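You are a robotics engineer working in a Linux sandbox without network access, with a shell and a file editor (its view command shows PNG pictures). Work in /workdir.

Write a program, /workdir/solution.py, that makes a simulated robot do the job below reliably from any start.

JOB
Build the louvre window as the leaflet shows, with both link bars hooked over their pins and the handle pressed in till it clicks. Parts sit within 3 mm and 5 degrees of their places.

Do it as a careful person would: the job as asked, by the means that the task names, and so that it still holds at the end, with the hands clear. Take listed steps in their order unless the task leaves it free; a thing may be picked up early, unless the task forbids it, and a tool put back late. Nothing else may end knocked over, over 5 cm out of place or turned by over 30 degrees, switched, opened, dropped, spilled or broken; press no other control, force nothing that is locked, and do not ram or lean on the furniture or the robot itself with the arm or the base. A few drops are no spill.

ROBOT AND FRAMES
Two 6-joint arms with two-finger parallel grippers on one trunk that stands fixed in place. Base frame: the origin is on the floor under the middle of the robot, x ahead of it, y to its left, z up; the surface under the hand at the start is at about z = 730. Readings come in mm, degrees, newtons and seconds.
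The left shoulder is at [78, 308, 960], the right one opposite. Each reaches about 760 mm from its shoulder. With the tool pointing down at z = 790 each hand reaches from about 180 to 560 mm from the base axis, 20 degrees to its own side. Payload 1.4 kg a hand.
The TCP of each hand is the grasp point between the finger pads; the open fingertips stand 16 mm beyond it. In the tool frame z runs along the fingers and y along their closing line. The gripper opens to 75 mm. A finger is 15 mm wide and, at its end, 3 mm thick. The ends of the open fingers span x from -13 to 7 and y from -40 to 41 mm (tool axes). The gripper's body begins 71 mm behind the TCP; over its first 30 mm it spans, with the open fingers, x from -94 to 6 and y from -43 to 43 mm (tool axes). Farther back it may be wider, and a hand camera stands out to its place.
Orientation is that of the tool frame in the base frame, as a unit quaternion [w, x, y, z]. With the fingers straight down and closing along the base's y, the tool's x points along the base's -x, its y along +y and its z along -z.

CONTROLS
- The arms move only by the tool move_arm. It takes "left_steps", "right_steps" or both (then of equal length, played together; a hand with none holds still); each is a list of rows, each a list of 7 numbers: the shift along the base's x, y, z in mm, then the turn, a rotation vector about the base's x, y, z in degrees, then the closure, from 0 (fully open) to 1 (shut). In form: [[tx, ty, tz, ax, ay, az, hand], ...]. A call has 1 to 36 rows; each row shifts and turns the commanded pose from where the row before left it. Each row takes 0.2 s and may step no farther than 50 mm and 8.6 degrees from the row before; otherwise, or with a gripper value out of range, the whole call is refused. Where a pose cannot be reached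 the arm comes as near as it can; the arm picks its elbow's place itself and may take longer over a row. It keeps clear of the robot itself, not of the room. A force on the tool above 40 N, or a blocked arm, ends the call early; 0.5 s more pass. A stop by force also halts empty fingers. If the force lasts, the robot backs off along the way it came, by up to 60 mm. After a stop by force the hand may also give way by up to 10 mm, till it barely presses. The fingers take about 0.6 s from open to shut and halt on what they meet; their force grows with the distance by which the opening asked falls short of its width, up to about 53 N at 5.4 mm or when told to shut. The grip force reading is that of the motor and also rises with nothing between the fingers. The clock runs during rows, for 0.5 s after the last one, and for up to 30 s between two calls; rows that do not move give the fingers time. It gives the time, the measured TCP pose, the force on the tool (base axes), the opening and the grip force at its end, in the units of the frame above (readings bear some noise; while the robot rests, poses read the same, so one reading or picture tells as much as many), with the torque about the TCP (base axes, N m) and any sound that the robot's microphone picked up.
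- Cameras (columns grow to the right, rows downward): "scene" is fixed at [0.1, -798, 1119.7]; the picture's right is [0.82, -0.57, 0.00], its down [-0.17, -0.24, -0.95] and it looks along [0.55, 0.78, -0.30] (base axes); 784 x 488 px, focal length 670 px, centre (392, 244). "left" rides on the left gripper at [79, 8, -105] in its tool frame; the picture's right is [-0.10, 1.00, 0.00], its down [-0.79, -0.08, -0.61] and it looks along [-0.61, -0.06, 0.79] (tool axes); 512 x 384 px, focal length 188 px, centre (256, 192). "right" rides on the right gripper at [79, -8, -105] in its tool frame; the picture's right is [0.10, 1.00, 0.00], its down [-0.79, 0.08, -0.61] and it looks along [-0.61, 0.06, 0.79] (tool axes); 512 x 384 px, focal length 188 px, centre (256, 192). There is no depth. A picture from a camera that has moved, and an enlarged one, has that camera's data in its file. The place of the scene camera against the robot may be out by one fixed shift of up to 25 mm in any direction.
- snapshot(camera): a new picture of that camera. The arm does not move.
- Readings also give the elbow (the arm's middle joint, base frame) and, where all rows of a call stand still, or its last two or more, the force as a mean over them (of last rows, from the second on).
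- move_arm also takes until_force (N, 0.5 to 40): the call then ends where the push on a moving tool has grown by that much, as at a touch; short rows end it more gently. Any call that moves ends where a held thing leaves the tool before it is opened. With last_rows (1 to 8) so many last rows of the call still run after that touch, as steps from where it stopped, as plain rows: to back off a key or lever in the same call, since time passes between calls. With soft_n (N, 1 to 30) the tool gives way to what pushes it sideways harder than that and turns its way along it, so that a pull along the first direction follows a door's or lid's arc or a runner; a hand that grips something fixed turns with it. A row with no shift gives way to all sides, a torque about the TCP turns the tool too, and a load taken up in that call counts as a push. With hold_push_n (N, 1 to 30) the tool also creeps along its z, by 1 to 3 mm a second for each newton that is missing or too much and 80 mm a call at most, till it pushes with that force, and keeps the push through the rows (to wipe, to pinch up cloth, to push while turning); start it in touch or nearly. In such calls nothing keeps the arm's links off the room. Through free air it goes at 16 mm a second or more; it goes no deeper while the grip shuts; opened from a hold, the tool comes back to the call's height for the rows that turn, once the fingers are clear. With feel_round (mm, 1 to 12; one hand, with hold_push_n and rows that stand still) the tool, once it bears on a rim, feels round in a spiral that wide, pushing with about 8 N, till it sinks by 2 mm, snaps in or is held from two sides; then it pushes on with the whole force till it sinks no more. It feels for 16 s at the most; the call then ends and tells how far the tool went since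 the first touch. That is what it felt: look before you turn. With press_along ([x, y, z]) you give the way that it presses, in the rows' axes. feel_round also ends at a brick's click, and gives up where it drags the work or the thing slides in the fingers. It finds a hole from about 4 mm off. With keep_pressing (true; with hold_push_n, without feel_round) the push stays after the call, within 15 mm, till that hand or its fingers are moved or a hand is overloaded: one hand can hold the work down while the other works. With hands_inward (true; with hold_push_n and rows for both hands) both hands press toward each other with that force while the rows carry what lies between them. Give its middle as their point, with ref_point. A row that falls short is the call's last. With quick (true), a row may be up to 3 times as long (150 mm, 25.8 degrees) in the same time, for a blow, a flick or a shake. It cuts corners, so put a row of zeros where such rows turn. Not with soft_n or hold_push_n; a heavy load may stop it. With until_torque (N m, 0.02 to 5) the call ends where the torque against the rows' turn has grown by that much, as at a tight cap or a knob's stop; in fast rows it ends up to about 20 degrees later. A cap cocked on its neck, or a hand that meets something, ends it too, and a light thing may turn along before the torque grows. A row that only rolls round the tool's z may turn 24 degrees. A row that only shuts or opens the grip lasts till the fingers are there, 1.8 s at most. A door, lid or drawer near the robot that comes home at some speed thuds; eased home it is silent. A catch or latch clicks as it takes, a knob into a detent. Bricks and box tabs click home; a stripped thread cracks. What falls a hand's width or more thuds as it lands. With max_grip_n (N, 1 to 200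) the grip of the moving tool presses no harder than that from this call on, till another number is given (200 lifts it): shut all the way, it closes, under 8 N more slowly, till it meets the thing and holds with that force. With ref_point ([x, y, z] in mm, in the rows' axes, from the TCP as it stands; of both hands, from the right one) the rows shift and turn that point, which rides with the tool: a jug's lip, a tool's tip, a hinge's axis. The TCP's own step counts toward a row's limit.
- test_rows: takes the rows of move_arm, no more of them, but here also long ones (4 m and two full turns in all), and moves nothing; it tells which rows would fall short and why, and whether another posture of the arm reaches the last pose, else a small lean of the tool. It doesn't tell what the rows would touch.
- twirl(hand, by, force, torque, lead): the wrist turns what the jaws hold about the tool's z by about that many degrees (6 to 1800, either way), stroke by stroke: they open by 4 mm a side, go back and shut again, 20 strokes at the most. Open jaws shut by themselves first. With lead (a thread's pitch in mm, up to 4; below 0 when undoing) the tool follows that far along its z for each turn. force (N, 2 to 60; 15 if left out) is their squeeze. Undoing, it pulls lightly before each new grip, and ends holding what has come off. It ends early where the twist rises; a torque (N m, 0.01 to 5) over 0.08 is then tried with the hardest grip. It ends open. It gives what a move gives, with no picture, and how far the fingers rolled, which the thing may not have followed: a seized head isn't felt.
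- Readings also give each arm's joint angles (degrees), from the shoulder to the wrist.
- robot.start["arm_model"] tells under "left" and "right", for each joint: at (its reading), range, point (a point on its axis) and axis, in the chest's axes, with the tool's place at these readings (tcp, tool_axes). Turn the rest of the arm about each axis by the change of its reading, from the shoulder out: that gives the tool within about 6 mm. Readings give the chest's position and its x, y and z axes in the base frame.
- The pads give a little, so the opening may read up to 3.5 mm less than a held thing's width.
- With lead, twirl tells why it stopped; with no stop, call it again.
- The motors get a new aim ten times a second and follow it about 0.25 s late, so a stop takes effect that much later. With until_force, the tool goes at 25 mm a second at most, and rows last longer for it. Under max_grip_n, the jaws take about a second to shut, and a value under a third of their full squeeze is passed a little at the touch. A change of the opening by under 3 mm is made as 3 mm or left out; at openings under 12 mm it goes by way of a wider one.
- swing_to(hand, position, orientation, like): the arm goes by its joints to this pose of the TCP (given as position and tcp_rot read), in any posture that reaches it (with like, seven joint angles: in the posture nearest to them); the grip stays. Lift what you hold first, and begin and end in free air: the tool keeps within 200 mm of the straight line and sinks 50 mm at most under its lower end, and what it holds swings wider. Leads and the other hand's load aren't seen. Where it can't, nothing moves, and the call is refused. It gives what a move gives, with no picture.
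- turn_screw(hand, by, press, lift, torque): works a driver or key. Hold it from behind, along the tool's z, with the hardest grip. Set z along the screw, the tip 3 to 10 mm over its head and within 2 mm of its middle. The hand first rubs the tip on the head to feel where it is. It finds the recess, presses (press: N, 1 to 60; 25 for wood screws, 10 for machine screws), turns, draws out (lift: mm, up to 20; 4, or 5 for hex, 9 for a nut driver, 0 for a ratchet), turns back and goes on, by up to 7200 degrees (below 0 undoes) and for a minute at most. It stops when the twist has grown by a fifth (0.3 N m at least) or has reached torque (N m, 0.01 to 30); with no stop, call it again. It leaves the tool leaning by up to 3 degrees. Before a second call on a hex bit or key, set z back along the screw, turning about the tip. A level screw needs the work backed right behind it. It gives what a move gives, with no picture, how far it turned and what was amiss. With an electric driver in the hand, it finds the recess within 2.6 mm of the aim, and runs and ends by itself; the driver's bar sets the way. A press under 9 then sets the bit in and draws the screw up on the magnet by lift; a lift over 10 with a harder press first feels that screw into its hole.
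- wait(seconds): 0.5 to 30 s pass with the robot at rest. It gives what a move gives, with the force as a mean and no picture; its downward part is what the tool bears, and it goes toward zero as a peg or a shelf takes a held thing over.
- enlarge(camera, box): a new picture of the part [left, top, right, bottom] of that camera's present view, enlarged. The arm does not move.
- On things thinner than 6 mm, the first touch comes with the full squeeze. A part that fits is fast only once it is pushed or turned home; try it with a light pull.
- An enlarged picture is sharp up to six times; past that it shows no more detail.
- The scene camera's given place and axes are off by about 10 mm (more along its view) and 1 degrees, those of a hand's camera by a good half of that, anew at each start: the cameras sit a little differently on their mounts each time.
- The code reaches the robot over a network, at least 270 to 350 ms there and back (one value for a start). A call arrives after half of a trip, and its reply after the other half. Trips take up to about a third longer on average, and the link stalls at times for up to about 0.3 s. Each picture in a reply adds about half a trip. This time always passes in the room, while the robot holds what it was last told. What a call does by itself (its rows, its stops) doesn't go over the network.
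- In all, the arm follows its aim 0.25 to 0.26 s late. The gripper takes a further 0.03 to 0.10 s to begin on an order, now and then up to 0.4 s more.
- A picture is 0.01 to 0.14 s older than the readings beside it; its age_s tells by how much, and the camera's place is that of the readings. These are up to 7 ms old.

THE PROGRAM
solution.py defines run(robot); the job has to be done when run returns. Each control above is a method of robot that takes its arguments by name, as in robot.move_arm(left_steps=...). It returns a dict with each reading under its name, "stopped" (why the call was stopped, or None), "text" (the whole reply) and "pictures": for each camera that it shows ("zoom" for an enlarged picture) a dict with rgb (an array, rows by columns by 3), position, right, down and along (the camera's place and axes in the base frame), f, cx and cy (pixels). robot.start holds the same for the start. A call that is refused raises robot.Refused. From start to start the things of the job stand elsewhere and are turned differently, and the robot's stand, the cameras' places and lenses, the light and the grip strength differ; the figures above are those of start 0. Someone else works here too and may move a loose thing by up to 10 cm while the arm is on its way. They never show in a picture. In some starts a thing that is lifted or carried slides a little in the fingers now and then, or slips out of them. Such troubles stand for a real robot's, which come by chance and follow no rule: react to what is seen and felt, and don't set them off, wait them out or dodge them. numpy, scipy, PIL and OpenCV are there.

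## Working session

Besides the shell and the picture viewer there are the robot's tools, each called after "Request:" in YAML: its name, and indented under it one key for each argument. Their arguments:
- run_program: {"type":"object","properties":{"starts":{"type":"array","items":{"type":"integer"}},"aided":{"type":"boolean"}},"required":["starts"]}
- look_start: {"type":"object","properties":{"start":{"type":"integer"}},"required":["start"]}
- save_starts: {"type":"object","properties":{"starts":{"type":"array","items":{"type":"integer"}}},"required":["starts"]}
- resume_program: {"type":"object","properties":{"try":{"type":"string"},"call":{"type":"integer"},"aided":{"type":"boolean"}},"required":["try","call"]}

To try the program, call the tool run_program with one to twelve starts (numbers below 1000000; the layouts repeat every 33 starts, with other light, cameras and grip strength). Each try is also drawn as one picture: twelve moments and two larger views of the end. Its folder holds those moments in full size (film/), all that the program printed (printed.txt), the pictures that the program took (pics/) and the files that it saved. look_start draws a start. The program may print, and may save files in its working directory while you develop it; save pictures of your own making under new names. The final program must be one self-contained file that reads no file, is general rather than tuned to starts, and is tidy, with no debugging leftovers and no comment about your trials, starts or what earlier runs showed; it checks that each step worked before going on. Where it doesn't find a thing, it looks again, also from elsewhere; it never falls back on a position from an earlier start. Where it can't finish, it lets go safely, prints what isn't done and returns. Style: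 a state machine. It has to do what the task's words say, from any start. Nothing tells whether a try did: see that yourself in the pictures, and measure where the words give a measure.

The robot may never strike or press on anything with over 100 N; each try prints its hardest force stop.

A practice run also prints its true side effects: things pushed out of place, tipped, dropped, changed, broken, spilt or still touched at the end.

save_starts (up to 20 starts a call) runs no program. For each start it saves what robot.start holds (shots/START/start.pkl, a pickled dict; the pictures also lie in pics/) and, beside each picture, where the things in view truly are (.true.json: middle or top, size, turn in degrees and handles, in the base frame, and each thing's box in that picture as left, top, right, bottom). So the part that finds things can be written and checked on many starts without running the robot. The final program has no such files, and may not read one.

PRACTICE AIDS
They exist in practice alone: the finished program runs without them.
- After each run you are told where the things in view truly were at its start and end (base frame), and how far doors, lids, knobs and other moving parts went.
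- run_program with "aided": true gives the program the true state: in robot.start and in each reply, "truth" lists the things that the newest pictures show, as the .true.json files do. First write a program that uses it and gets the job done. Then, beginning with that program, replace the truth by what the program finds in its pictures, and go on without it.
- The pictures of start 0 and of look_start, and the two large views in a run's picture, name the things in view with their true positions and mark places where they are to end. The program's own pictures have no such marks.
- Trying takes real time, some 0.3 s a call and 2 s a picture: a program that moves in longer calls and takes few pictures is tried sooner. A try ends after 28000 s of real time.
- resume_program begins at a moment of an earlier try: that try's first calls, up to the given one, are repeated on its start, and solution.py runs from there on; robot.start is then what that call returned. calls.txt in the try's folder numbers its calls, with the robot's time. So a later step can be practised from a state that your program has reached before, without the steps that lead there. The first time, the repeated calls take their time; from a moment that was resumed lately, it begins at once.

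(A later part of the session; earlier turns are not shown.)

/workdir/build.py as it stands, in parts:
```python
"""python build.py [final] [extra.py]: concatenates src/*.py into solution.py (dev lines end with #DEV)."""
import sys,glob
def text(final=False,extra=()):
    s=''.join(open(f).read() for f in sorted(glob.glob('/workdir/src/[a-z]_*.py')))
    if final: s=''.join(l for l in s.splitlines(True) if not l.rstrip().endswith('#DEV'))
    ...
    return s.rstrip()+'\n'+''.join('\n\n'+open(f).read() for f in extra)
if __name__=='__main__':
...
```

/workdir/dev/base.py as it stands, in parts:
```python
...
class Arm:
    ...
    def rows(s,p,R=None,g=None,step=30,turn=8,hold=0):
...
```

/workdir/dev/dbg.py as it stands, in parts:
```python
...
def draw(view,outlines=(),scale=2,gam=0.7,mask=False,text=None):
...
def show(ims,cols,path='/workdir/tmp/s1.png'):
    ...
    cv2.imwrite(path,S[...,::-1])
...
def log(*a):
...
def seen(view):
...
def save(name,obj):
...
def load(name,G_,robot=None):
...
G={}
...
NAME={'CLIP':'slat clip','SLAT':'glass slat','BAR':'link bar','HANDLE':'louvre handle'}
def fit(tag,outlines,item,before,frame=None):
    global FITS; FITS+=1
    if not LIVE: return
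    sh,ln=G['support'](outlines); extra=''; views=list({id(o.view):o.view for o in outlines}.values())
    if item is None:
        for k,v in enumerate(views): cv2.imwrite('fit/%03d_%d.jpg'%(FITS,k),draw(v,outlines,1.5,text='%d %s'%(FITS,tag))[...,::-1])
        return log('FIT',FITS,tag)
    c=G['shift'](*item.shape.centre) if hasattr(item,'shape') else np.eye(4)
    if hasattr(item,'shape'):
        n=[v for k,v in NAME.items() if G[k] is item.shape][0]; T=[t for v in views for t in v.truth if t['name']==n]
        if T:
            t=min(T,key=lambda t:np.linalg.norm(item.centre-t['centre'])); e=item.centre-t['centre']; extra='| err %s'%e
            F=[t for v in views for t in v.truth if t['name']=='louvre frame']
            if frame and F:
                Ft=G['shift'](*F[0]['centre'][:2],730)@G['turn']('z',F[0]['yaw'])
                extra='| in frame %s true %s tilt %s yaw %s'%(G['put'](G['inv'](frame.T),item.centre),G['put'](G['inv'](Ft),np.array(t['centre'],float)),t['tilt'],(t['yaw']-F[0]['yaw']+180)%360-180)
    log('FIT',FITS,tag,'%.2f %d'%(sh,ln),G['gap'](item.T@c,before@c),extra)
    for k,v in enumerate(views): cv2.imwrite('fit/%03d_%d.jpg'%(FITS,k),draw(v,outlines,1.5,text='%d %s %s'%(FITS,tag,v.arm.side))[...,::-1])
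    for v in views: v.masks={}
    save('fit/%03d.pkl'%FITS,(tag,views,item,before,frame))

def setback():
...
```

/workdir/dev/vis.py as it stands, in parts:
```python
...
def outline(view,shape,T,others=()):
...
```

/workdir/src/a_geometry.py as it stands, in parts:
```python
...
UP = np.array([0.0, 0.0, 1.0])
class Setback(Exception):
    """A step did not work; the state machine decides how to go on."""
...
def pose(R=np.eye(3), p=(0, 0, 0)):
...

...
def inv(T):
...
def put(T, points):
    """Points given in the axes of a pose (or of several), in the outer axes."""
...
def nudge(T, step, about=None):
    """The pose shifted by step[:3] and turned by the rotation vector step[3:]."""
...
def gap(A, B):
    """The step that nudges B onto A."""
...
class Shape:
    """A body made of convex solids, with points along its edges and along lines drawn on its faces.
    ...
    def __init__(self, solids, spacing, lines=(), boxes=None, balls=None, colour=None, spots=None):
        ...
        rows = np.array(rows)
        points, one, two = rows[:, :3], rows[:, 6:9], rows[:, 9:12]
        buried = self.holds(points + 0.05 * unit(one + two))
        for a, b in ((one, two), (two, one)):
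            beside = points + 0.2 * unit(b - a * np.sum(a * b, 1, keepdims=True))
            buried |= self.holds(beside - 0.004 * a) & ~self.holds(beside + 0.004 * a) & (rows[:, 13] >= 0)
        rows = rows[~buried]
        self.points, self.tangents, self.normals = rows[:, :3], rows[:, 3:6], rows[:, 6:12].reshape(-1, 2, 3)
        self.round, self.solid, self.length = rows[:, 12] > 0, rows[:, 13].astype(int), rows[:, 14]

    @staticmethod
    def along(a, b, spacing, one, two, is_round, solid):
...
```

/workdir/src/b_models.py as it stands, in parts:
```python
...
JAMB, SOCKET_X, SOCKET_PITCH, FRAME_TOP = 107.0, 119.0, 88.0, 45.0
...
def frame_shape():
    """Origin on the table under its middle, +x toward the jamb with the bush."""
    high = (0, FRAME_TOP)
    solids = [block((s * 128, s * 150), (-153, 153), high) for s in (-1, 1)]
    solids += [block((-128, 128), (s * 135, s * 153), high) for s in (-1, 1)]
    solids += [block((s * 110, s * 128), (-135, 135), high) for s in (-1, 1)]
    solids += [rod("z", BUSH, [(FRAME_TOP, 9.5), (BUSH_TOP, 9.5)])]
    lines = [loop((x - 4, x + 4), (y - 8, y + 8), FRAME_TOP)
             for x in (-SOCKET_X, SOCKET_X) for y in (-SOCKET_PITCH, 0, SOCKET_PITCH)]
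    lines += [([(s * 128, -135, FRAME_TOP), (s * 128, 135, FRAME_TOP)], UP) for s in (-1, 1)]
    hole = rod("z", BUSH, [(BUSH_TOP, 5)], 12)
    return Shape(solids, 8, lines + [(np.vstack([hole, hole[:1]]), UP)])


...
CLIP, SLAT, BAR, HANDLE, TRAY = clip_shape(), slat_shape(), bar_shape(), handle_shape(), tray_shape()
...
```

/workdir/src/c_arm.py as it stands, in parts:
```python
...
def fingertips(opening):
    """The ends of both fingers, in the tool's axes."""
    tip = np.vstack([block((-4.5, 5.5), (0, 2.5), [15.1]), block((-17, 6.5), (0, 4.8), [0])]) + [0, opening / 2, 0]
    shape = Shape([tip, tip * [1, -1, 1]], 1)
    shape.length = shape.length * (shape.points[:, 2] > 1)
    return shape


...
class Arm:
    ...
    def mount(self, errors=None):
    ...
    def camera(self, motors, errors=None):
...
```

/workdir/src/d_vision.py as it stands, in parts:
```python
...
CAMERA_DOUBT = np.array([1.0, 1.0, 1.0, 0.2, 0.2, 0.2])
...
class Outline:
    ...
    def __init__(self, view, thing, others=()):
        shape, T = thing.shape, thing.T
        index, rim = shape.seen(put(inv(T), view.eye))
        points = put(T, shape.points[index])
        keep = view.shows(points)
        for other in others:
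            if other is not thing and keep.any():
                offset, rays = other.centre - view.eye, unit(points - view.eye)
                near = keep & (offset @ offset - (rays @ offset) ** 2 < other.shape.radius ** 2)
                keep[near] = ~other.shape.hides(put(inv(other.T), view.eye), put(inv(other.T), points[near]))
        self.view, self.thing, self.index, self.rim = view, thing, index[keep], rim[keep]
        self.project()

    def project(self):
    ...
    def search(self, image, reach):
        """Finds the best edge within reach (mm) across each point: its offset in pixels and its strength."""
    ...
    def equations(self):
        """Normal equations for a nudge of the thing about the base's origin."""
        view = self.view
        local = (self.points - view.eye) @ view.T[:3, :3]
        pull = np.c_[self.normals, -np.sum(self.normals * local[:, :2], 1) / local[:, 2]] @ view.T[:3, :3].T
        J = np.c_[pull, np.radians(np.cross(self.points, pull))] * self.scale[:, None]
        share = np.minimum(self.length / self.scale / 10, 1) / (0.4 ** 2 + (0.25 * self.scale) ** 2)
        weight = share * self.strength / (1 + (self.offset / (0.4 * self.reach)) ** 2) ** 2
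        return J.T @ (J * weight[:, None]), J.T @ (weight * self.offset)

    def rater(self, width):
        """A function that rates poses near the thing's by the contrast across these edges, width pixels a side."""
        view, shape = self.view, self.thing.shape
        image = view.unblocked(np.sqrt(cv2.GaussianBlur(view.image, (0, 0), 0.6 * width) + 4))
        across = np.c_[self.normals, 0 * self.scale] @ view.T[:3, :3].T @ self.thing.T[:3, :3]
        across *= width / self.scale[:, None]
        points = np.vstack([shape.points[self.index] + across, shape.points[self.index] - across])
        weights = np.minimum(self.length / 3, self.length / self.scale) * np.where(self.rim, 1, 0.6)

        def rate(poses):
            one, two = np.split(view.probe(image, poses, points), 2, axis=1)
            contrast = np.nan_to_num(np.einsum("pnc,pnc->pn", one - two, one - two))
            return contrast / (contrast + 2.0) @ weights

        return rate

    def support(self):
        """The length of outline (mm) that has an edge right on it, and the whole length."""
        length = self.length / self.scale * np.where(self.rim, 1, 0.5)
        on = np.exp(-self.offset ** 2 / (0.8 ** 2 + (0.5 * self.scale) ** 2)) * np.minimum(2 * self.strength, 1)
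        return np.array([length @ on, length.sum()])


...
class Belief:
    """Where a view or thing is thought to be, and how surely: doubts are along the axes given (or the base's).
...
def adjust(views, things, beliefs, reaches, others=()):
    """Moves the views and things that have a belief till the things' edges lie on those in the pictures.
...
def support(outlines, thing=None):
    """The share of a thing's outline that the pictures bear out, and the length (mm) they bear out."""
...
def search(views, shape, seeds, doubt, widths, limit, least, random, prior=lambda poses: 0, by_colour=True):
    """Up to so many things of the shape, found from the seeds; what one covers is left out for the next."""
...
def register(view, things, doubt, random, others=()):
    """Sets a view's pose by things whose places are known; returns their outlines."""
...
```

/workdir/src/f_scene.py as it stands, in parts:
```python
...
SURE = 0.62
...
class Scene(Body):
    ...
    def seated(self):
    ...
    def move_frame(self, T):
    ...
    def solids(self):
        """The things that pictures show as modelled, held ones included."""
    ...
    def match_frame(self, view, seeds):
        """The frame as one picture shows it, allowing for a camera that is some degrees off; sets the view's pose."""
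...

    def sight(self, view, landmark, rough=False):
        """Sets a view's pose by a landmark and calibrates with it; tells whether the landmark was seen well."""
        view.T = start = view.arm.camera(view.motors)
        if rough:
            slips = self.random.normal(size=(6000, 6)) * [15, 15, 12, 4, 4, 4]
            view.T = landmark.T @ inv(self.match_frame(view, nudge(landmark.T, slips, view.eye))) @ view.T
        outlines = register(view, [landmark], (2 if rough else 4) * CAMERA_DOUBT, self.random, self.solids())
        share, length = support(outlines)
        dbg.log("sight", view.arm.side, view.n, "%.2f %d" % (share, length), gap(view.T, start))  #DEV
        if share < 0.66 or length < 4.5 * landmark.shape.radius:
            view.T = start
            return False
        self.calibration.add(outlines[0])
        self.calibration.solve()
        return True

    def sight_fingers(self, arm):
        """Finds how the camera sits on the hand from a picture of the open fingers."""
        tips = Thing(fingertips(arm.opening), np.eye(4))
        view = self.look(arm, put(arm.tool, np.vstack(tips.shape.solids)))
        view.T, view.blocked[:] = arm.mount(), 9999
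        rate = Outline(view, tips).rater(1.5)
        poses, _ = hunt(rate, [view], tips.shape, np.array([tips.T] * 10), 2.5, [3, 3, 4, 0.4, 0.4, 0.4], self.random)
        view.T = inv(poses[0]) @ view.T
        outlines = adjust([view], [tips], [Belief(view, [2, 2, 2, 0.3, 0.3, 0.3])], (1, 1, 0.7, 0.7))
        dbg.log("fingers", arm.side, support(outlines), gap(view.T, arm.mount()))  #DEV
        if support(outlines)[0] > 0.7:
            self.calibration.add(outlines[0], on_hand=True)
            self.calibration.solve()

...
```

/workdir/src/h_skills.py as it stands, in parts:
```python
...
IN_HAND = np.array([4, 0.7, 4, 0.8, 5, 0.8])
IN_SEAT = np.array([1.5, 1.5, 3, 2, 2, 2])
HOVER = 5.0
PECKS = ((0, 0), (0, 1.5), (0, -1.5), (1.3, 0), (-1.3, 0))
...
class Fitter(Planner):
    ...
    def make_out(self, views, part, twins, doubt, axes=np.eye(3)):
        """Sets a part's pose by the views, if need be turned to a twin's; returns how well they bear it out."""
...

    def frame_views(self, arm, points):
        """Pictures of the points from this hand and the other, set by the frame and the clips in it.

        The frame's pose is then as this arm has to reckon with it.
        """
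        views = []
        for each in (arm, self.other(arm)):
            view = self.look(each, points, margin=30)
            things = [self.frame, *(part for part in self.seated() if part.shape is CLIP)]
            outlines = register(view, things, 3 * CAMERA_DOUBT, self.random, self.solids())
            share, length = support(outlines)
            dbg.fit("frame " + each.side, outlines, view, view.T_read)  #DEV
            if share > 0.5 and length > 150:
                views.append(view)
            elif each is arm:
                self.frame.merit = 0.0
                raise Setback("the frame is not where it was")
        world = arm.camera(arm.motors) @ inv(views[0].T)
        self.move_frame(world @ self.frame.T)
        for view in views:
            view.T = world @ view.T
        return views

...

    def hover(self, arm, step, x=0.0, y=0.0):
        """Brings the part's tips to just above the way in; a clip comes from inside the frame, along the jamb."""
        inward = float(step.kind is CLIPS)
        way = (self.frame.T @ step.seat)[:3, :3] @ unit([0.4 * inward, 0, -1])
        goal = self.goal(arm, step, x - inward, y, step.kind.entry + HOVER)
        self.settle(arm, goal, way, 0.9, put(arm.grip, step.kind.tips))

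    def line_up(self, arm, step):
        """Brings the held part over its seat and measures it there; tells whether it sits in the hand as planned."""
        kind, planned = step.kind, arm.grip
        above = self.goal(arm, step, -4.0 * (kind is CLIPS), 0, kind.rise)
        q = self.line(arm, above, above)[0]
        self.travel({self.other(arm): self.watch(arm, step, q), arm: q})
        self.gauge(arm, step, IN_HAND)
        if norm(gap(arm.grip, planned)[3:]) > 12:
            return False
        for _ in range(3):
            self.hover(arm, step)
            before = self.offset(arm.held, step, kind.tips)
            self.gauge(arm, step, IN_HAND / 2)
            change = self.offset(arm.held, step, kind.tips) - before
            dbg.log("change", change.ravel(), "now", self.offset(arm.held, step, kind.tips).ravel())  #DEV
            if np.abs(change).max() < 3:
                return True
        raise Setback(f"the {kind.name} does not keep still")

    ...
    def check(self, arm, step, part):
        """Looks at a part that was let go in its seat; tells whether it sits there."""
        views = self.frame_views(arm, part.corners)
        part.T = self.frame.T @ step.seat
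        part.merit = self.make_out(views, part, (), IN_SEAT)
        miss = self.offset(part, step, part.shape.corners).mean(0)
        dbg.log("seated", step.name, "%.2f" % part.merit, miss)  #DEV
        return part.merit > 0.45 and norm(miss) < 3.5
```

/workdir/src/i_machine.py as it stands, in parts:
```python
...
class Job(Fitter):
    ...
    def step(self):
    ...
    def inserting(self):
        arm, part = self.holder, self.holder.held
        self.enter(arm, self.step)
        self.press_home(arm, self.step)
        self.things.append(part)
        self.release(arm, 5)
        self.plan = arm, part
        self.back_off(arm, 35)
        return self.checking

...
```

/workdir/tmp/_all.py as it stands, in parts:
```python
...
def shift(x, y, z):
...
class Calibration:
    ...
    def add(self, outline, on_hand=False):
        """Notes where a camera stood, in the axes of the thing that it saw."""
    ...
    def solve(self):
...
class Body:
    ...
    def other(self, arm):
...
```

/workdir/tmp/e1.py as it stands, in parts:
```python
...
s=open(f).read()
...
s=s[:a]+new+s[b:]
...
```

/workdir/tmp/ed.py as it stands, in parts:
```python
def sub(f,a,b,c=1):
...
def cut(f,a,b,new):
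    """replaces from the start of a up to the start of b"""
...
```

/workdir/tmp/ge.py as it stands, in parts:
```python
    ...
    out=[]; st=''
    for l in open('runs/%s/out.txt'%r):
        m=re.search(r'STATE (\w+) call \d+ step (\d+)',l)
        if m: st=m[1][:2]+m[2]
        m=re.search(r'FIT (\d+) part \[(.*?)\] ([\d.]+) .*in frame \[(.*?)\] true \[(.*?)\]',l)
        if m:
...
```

```bash
cd /workdir && cp -r src tmp/src_026 && cat > tmp/e2.py <<'EOF'
import sys; sys.path.insert(0,'tmp')
from ed import *
# weights of edge points
sub('a_geometry.py',"rows[:, 13].astype(int), rows[:, 14]\n","rows[:, 13].astype(int), rows[:, 14]\n        self.weight = np.ones(len(rows))\n")
sub('c_arm.py',"shape.length = shape.length * (shape.points[:, 2] > 1)","shape.weight[shape.points[:, 2] < 1] = 0")
sub('b_models.py','''    return Shape(solids, 8, lines + [(np.vstack([hole, hole[:1]]), UP)])
''','''    shape = Shape(solids, 8, lines + [(np.vstack([hole, hole[:1]]), UP)])
    shape.weight[(shape.solid < 0) & (np.abs(np.abs(shape.points[:, 0]) - SOCKET_X) < 5)] = 3
    return shape
''')
sub('d_vision.py',"        self.view, self.thing, self.index, self.rim = view, thing, index[keep], rim[keep]\n","        self.view, self.thing, self.index, self.rim = view, thing, index[keep], rim[keep]\n        self.weight = shape.weight[self.index]\n")
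sub('d_vision.py',"share = np.minimum(self.length / self.scale / 10, 1) /","share = self.weight * np.minimum(self.length / self.scale / 10, 1) /")
sub('d_vision.py',"weights = np.minimum(self.length / 3, self.length / self.scale) * np.where(self.rim, 1, 0.6)","weights = self.weight * self.length / np.maximum(self.scale, 3) * np.where(self.rim, 1, 0.6)")
sub('d_vision.py',"length = self.length / self.scale * np.where(self.rim, 1, 0.5)","length = self.weight * self.length / self.scale * np.where(self.rim, 1, 0.5)")
# orient / sight
cut('f_scene.py','    def sight(self','    def sight_fingers','''    def orient(self, view, landmarks, rough=False):
        """Sets a view's pose by things whose places are known, and returns their outlines.

        A rough search, for the frame, allows for a camera that is some centimetres off.
        """
        view.T = view.arm.camera(view.motors)
        if rough:
            slips = self.random.normal(size=(6000, 6)) * [15, 15, 12, 4, 4, 4]
            view.T = self.frame.T @ inv(self.match_frame(view, nudge(self.frame.T, slips, view.eye))) @ view.T
        return register(view, landmarks, (2 if rough else 4) * CAMERA_DOUBT, self.random, self.solids())

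    def sight(self, view, landmark, rough=False):
        """Calibrates with a view of a landmark; tells whether the landmark was seen well enough for that."""
        outlines = self.orient(view, [landmark], rough)
        share, length = support(outlines)
        dbg.log("sight", view.arm.side, view.n, "%.2f %d" % (share, length), gap(view.T, view.arm.camera(view.motors)))  #DEV
        if share < 0.66 or length < 4.5 * landmark.shape.radius:
            return False
        self.calibration.add(outlines[0])
        self.calibration.solve()
        return True

''')
cut('h_skills.py','    def frame_views(self','    def hover(self','''    def frame_view(self, arm, landmarks):
        """A whole picture from a hand's camera with its pose set by the frame, or None if that is not seen."""
        view, trials = self.look(arm), []
        for rough in (False, True):
            outlines = self.orient(view, landmarks, rough)
            share, length = support(outlines)
            dbg.fit("frame " + arm.side, outlines, view, view.T_read)  #DEV
            trials.append((share * min(length / 400, 1), view.T))
            if trials[0][0] > 0.72:
                break
        share, view.T = max(trials, key=lambda trial: trial[0])
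        return view if share > 0.52 else None

    def gauge(self, arm, step, part, doubt, twins=()):
        """Measures with both cameras where a part is against the frame, and where the frame is for this arm.

        Returns how well the pictures bear out the part's pose.
        """
        landmarks = [self.frame, *(each for each in self.seated() if each.shape is CLIP)]
        points, guess = np.vstack([part.corners, put(self.frame.T @ step.seat, part.shape.corners)]), part.T
        wholes, closes, beliefs = [], [], []
        for each in (arm, self.other(arm)):
            whole = self.frame_view(each, landmarks)
            if whole:
                close = self.look(each, points, margin=20)
                close.T, wholes, closes = whole.T, wholes + [whole], closes + [close]
                beliefs += [Belief(whole, 4 * CAMERA_DOUBT), Belief(close, 0.15 * CAMERA_DOUBT, anchor=whole)]
            elif each is arm:
                self.frame.merit = 0.0
                raise Setback("the frame is not where it was")
        if arm.held:
            part.T = guess = closes[0].T @ inv(arm.mount()) @ arm.grip
        axes = (guess @ inv(arm.grip))[:3, :3]
        self.make_out(closes, part, twins, doubt + SIGHT_DOUBT, axes)
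        beliefs.append(Belief(part, doubt, axes, anchor=closes[0]) if arm.held else Belief(part, doubt))
        outlines = adjust(wholes + closes, [*landmarks, part], beliefs, (2, 2, 1.5, 1.5, 1, 1), self.solids())
        share, length = support([outline for outline in outlines if outline.view in closes], part)
        dbg.fit("gauge", [outline for outline in outlines if outline.view in closes], part, guess, self.frame, wholes)  #DEV
        world = arm.camera(arm.motors) @ inv(closes[0].T)
        self.move_frame(world @ self.frame.T)
        part.T = world @ part.T
        return share * min(length / 100, 1)

    def gauge_grip(self, arm, step, doubt):
        """Measures how the part sits in the hand."""
        part = arm.held
        share = self.gauge(arm, step, part, doubt)
        if share < SURE:
            share = self.gauge(arm, step, part, IN_HAND * [2.5, 1.5, 2.5, 1.5, 2.5, 1.5], step.kind.twins)
        if share < 0.5:
            raise Setback(f"the {step.kind.name} can't be made out in the hand")
        arm.grip = inv(arm.tool) @ part.T

''')
sub('h_skills.py','self.gauge(arm, step, IN_HAND)','self.gauge_grip(arm, step, IN_HAND)')
sub('h_skills.py','self.gauge(arm, step, IN_HAND / 2)','self.gauge_grip(arm, step, IN_HAND / 2)')
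sub('h_skills.py','''        views = self.frame_views(arm, part.corners)
        part.T = self.frame.T @ step.seat
        part.merit = self.make_out(views, part, (), IN_SEAT)
''','''        part.T = self.frame.T @ step.seat
        part.merit = self.gauge(arm, step, part, IN_SEAT)
''')
sub('h_skills.py','HOVER = 5.0','SIGHT_DOUBT = np.array([1.0, 1.0, 1.0, 0.3, 0.3, 0.3])\nHOVER = 5.0')
sub('/workdir/dev/dbg.py','def fit(tag,outlines,item,before,frame=None):','def fit(tag,outlines,item,before,frame=None,wholes=()):')
sub('/workdir/dev/dbg.py',"    sh,ln=G['support'](outlines); extra","    sh,ln=G['support'](outlines,item if hasattr(item,'shape') else None); extra")
sub('/workdir/dev/dbg.py',"(tag,views,item,before,frame))","(tag,views,item,before,frame))\n    if wholes: save('fit/%03d_w.pkl'%FITS,wholes)")
EOF
python tmp/e2.py; cat dev/S.py; cat > tmp/bench.py <<'EOF'
"""bench.py part nparts RUN..: reruns the gauges of old-style runs (zoom only) with the present code"""
import sys,re,glob,copy,time; sys.path.insert(0,'dev')
from S import *; import S as SS
np.set_printoptions(suppress=True,precision=1,linewidth=200); dbg.G=vars(SS); dbg.log=lambda *a:0
cases=[]
for r in sys.argv[3:]:
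    r,_,only=r.partition(':'); only=set(map(int,only.split(','))) if only else None
    for l in open('runs/%s/out.txt'%r):
        m=re.search(r'STATE (\w+) call (\d+) step (\d+)',l)
        if m: st=m; k=0
        m=re.search(r'FIT (\d+) frame',l)
        if m: lastf=int(m[1])
        m=re.search(r'FIT (\d+) part \[(.*?)\] ([\d.]+) .*in frame \[(.*?)\] true \[(.*?)\]',l)
        if m and int(m[1])==lastf+1:
            k+=1
            if (int(m[1]) in only) if only else int(st[3])<6: cases.append((r,st[1],int(st[2]),k,int(m[1]),np.array(m[4].split(),float),np.array(m[5].split(),float)))
for r,state,call,k,n,old,true in cases[int(sys.argv[1])::int(sys.argv[2])]:
    job,_,_=dbg.load('runs/%s/st/%03d_%s.pkl'%(r,call,state),vars(SS))
    tag,views,item,before,frame=dbg.load('runs/%s/fit/%03d.pkl'%(r,n),vars(SS))
    _,_,v0,Tread,_=dbg.load('runs/%s/fit/%03d.pkl'%(r,n-2),vars(SS))
    job.move_frame(inv(Tread@inv(v0.T))@frame.T)
    arm=getattr(job,views[0].arm.side); pics={}
    for v in views:
        a=getattr(job,v.arm.side); a.motors=v.motors; v.arm=a; pics[a]=v
    def look(a,*x,**kw):
        v=copy.copy(pics[a]); v.masks={}; v.T=a.camera(a.motors); return v
    job.look=look; t0=time.time(); OUT=[]
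    dbg.fit=lambda tag,o,*a:OUT.append((tag,o))
    try:
        if state=='checking':
            part=job.plan[1]; part.T=job.frame.T@job.step.seat; sh=job.gauge(arm,job.step,part,IN_SEAT)
        else:
            part=arm.held; part.T=before; arm.grip=inv(arm.tool)@before; sh=job.gauge(arm,job.step,part,IN_HAND if k==1 else IN_HAND/1.3)
    except Setback as e: print(r,n,e); continue
    e=put(inv(job.frame.T),part.centre)-true
    print(r[-2:],'#%d'%n,state[:2],'old',old-true,'new',e,'%.2f'%sh,'%ds'%(time.time()-t0),flush=True)
    o=OUT[-1][1]; vs=list({id(x.view):x.view for x in o}.values())
    cv2.imwrite('tmp/b/%s_%d.jpg'%(r[-2:],n),np.hstack([dbg.draw(v,o,1.5,text='%s %d'%(r,n)) for v in vs])[...,::-1])
EOF
mkdir -p tmp/b; C="026_start49:6,9,12,15,24,30,33,37,41 026_start48:6,17,20,26,35,51,54,57 026_start53:6,10,35,47,51,58,61,73,99 026_start56:6,9,47,74,113"
(OMP_NUM_THREADS=1 python tmp/bench.py 0 2 $C > tmp/o1.txt 2>&1 & OMP_NUM_THREADS=1 python tmp/bench.py 1 2 $C > tmp/o2.txt 2>&1; wait; cat tmp/o1.txt tmp/o2.txt | sort)
```

```text
import sys; sys.path.insert(0,'/workdir')
import build as _b
exec(compile(_b.text(),'/workdir/tmp/_all.py','exec'),globals()); open('/workdir/tmp/_all.py','w').write(_b.text())
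np.set_printoptions(suppress=True,linewidth=200,precision=2)
026_start49 41 the frame is not where it was
48 #17 li old [-0.9 -0.8  3.6] new [-1.1 -0.7 -0.2] 0.85 2s
48 #20 li old [-0.8 -0.1  5.3] new [-0.5  0.6  5.4] 0.76 2s
48 #26 li old [-0.4 -0.6  3.7] new [-0.2 -0.8 -0.5] 0.82 3s
48 #35 ch old [-0.9  0.4  2.6] new [-1.   0.9 -0.3] 0.76 2s
48 #51 li old [ 1.1 -1.9  2.3] new [ 1.  -2.   1.7] 0.81 3s
48 #54 li old [ 0.  -2.7  2.1] new [-0.1 -2.5  1.3] 0.77 2s
48 #57 ch old [ 0.1 -2.3  1.6] new [ 0.  -2.3  1.8] 0.75 2s
48 #6 li old [1.8 1.8 1.2] new [1.3 1.8 1.2] 0.75 2s
49 #12 li old [ 1.2 -4.3  2.9] new [ 1.1 -4.4  2.4] 0.69 2s
49 #15 li old [ 0.5 -3.7 -0.7] new [ 0.1 -3.6 -1.3] 0.72 2s
49 #24 li old [ 1.1 -3.7 -0.9] new [ 1.6 -3.2 -0.3] 0.75 2s
49 #30 li old [ 0.4 -3.8  2.3] new [ 1.5 -4.5  3.8] 0.80 1s
49 #33 li old [ 1.  -4.3  2.1] new [ 1.6 -4.6  4. ] 0.78 1s
49 #37 li old [18.5 -1.3 15.1] new [18.6 -1.7 15.8] 0.43 1s
49 #6 li old [ 0.9 -1.4  1.5] new [-0.9 -4.1  0.2] 0.67 4s
49 #9 li old [-0.1 -3.8  2.2] new [-0.7 -4.   1.6] 0.67 4s
53 #10 li old [ 0.1 -0.4 -3.6] new [ 0.2 -0.2 -3.6] 0.60 1s
53 #35 li old [ 2.4 -1.  -2.3] new [ 2.7 -1.2 -3.7] 0.69 4s
53 #47 li old [-0.8  3.4  1.6] new [-1.5  1.1  0. ] 0.65 4s
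53 #51 li old [-1.1  3.3  1.7] new [-1.   2.9  1.3] 0.63 6s
53 #58 li old [-2.2  1.4 -0.3] new [-2.5  1.3 -0.2] 0.68 4s
53 #6 li old [-0.1 -0.5 -3.1] new [ 0.  -0.6 -3.6] 0.58 1s
53 #61 li old [-2.1  1.4  4.6] new [-1.5  1.3 -0.1] 0.67 4s
53 #73 li old [-2.7  2.8  4.3] new [-2.5  2.3  0. ] 0.72 4s
53 #99 li old [-1.6 -1.4 -1. ] new [ 0.6 -1.3  2.5] 0.79 6s
56 #113 li old [-1.6 -1.7  1.5] new [-1.2 -1.8 -0.9] 0.71 4s
56 #47 li old [-0.1 -1.4  3.7] new [ 0.2 -1.5  2.6] 0.68 2s
56 #6 li old [ 1.2 -0.4  3.5] new [ 1.2 -0.9  3.3] 0.78 1s
56 #74 li old [-1.2 -0.4 -2.7] new [ 0.3 -0.4  1.3] 0.74 3s
56 #9 li old [ 2.4 -0.7  3.2] new [ 2.5 -0.9  2.5] 0.76 1s
```

```bash
cd /workdir && python tmp/sheet.py tmp/s1.png 2 runs/026_start49/fit/031_0.jpg runs/026_start49/fit/032_0.jpg runs/026_start53/fit/008_0.jpg runs/026_start53/fit/009_0.jpg
```

```text
(no output)
```

View /workdir/tmp/s1.png

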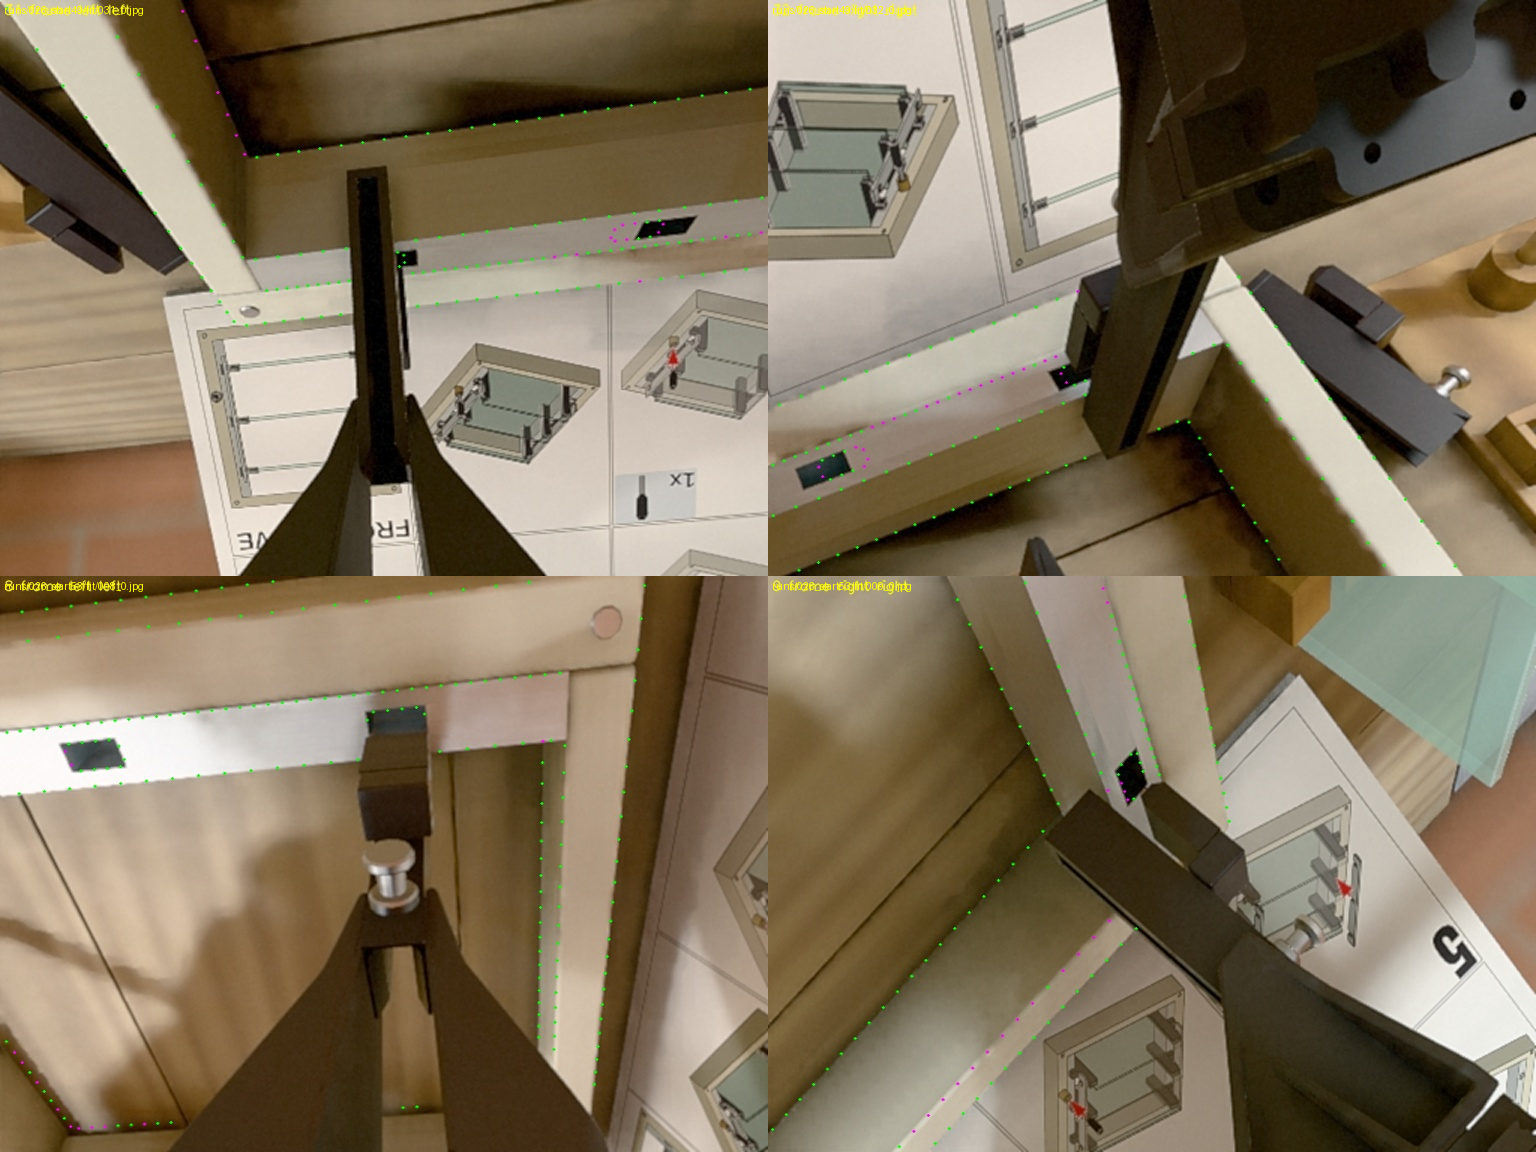

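```bash
cd /workdir && python - <<'EOF'
import json,glob,collections
D=collections.defaultdict(lambda:collections.defaultdict(set))
for d in glob.glob('shots/*'):
    k=int(d.split('/')[1])
    for f in glob.glob(d+'/pics/*.true.json'):
        J=json.load(open(f)); J=J if isinstance(J,list) else J.get('things',J)
        for t in J:
            if any(w in t['name'] for w in('frame','slat','link','handle','tray')): D[t['name']][tuple(t['size'])].add(k)
for n in D:
    print(n); 
    for s in sorted(D[n])[:12]: print('   ',s,sorted(D[n][s]))
EOF
```

```text
louvre frame
    (300.0, 306.0, 62.0) [0, 1, 2, 3, 4, 5, 6, 7, 8, 9, 10, 11, 12, 13, 14, 15, 16, 17, 18, 19, 20, 21, 22, 23, 24, 25, 26, 27, 28, 29, 30, 31, 32, 33, 34, 35, 66, 67]
glass slat
    (211.0, 5.0, 100.0) [0, 1, 2, 3, 4, 5, 6, 7, 8, 9, 10, 11, 12, 13, 14, 15, 16, 17, 18, 19, 20, 21, 22, 23, 24, 25, 26, 27, 28, 29, 30, 31, 32, 33, 34, 35, 66, 67]
slat clip
    (33.0, 16.0, 90.0) [0, 1, 2, 3, 4, 5, 6, 7, 8, 9, 10, 11, 12, 13, 14, 15, 16, 17, 18, 19, 20, 21, 22, 23, 24, 25, 26, 27, 28, 29, 30, 31, 32, 33, 34, 35, 66, 67]
link bar
    (4.0, 216.0, 24.0) [0, 1, 2, 3, 4, 5, 6, 7, 8, 9, 10, 11, 12, 13, 14, 15, 16, 17, 18, 19, 20, 21, 22, 23, 24, 25, 26, 27, 28, 29, 30, 31, 32, 33, 34, 35, 66, 67]
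louvre handle
    (18.0, 18.0, 79.0) [0, 1, 2, 3, 4, 5, 6, 7, 8, 9, 10, 11, 12, 13, 14, 15, 16, 17, 18, 19, 20, 21, 22, 23, 24, 25, 26, 27, 28, 29, 30, 31, 32, 33, 34, 35, 66, 67]
```

```bash
cd /workdir && cat > tmp/fr.py <<'EOF'
import sys,copy; sys.path.insert(0,'dev')
from S import *; import S as SS
np.set_printoptions(suppress=True,precision=1,linewidth=200); dbg.G=vars(SS)
r=sys.argv[1]; n=int(sys.argv[2]); corner=np.array(list(map(float,sys.argv[3].split(','))))
tag,views,item,before,frame=dbg.load('runs/%s/fit/%03d.pkl'%(r,n),vars(SS))
ims=[]
for v in views:
    T0=v.T.copy(); c=put(frame.T,corner); res=[]
    for s in np.arange(-0.12,0.121,0.02):
        v.T=shift(*((T0[:3,3]-c)*s))@T0
        o=adjust([v],[frame],[Belief(v,[3,3,3,.6,.6,.6])],(2,2,1.5,1.5,1,1),[item])
        res.append((support(o)[0],v.T,o)); print(v.arm.side,'%.2f'%s,'%.2f %d'%support(o),gap(v.T,T0),gap(v.T,v.T_read))
    _,v.T,o=max(res,key=lambda t:t[0]); ims.append(dbg.draw(v,o,1.5))
dbg.show(ims,2)
EOF
python tmp/fr.py 026_start49 33 -110,135,45
```

```text
left -0.12 0.48 368 [ 12.6  -7.3 -12.5   0.4  -0.8   0.5] [ 12.6  -7.3 -12.5   0.4  -0.8   0.5]
left -0.10 0.54 431 [  8.7  -6.4 -11.2   0.4  -1.2   0.6] [  8.7  -6.4 -11.2   0.4  -1.2   0.6]
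left -0.08 0.53 413 [ 8.9 -4.8 -9.1  0.2 -0.6  0.2] [ 8.9 -4.8 -9.1  0.2 -0.6  0.2]
left -0.06 0.56 444 [ 8.  -2.7 -8.1 -0.2 -0.5 -0.3] [ 8.  -2.7 -8.1 -0.2 -0.5 -0.3]
left -0.04 0.78 652 [ 0.5  0.   0.  -0.   0.1  0. ] [ 0.5  0.   0.  -0.   0.1  0. ]
left -0.02 0.78 654 [ 0.  -0.3  0.1  0.1  0.   0.1] [ 0.  -0.3  0.1  0.1  0.   0.1]
left 0.00 0.78 653 [-0.1 -0.3  0.2  0.1  0.   0.1] [-0.1 -0.3  0.2  0.1  0.   0.1]
left 0.02 0.78 653 [-0.2 -0.2  0.3  0.1  0.   0.1] [-0.2 -0.2  0.3  0.1  0.   0.1]
left 0.04 0.78 653 [-0.3 -0.1  0.3  0.1  0.   0.1] [-0.3 -0.1  0.3  0.1  0.   0.1]
left 0.06 0.52 447 [-3.1  2.7  6.9  0.   1.1 -0.1] [-3.1  2.7  6.9  0.   1.1 -0.1]
left 0.08 0.49 422 [-4.5  3.5  9.5  0.1  1.4 -0.1] [-4.5  3.5  9.5  0.1  1.4 -0.1]
left 0.10 0.49 425 [-4.6  4.   9.8 -0.   1.5 -0.2] [-4.6  4.   9.8 -0.   1.5 -0.2]
left 0.12 0.18 170 [-17.8   6.8  13.6  -0.   -0.1   0. ] [-17.8   6.8  13.6  -0.   -0.1   0. ]
right -0.12 0.52 300 [ 16.4 -18.5 -26.1  -0.    0.1  -0.1] [ 20.1 -11.9 -25.7  -1.   -0.2   0.2]
right -0.10 0.48 297 [ 16.  -14.7 -22.1  -0.3   0.5  -0.2] [ 19.7  -8.  -21.8  -1.3   0.3  -0. ]
right -0.08 0.49 325 [ 13.3 -10.1 -10.5   0.2   1.3  -0.1] [ 17.   -3.4 -10.2  -0.8   1.1   0.1]
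right -0.06 0.57 386 [10.1 -8.5 -7.5  0.3  1.1  0. ] [13.8 -1.9 -7.2 -0.7  0.8  0.3]
right -0.04 0.80 572 [ 1.7 -0.5 -1.2 -0.1  0.2 -0.1] [ 5.4  6.1 -0.8 -1.1 -0.   0.2]
right -0.02 0.85 607 [ 0.7  0.8 -0.2 -0.2  0.1 -0.1] [ 4.4  7.5  0.1 -1.1 -0.1  0.1]
right 0.00 0.85 608 [ 0.6  1.5  0.  -0.2  0.1 -0.1] [ 4.3  8.1  0.4 -1.2 -0.1  0.1]
right 0.02 0.85 607 [ 0.5  2.   0.3 -0.3  0.1 -0.2] [ 4.2  8.6  0.6 -1.3 -0.1  0.1]
right 0.04 0.84 603 [ 0.4  2.4  0.5 -0.3  0.1 -0.2] [ 4.1  9.1  0.9 -1.3 -0.1  0.1]
right 0.06 0.83 593 [ 0.1  3.1  0.9 -0.4  0.1 -0.2] [ 3.8  9.7  1.2 -1.4 -0.1  0. ]
right 0.08 0.41 315 [-14.1  11.   12.7  -0.   -1.2   0.1] [-10.4  17.7  13.1  -1.   -1.4   0.3]
right 0.10 0.27 211 [-13.7  11.8  15.8   0.1  -0.8   0.2] [-10.   18.4  16.2  -0.9  -1.    0.4]
right 0.12 0.22 174 [-14.   16.2  22.7   0.   -0.1   0. ] [-10.3  22.9  23.1  -0.9  -0.3   0.2]
```

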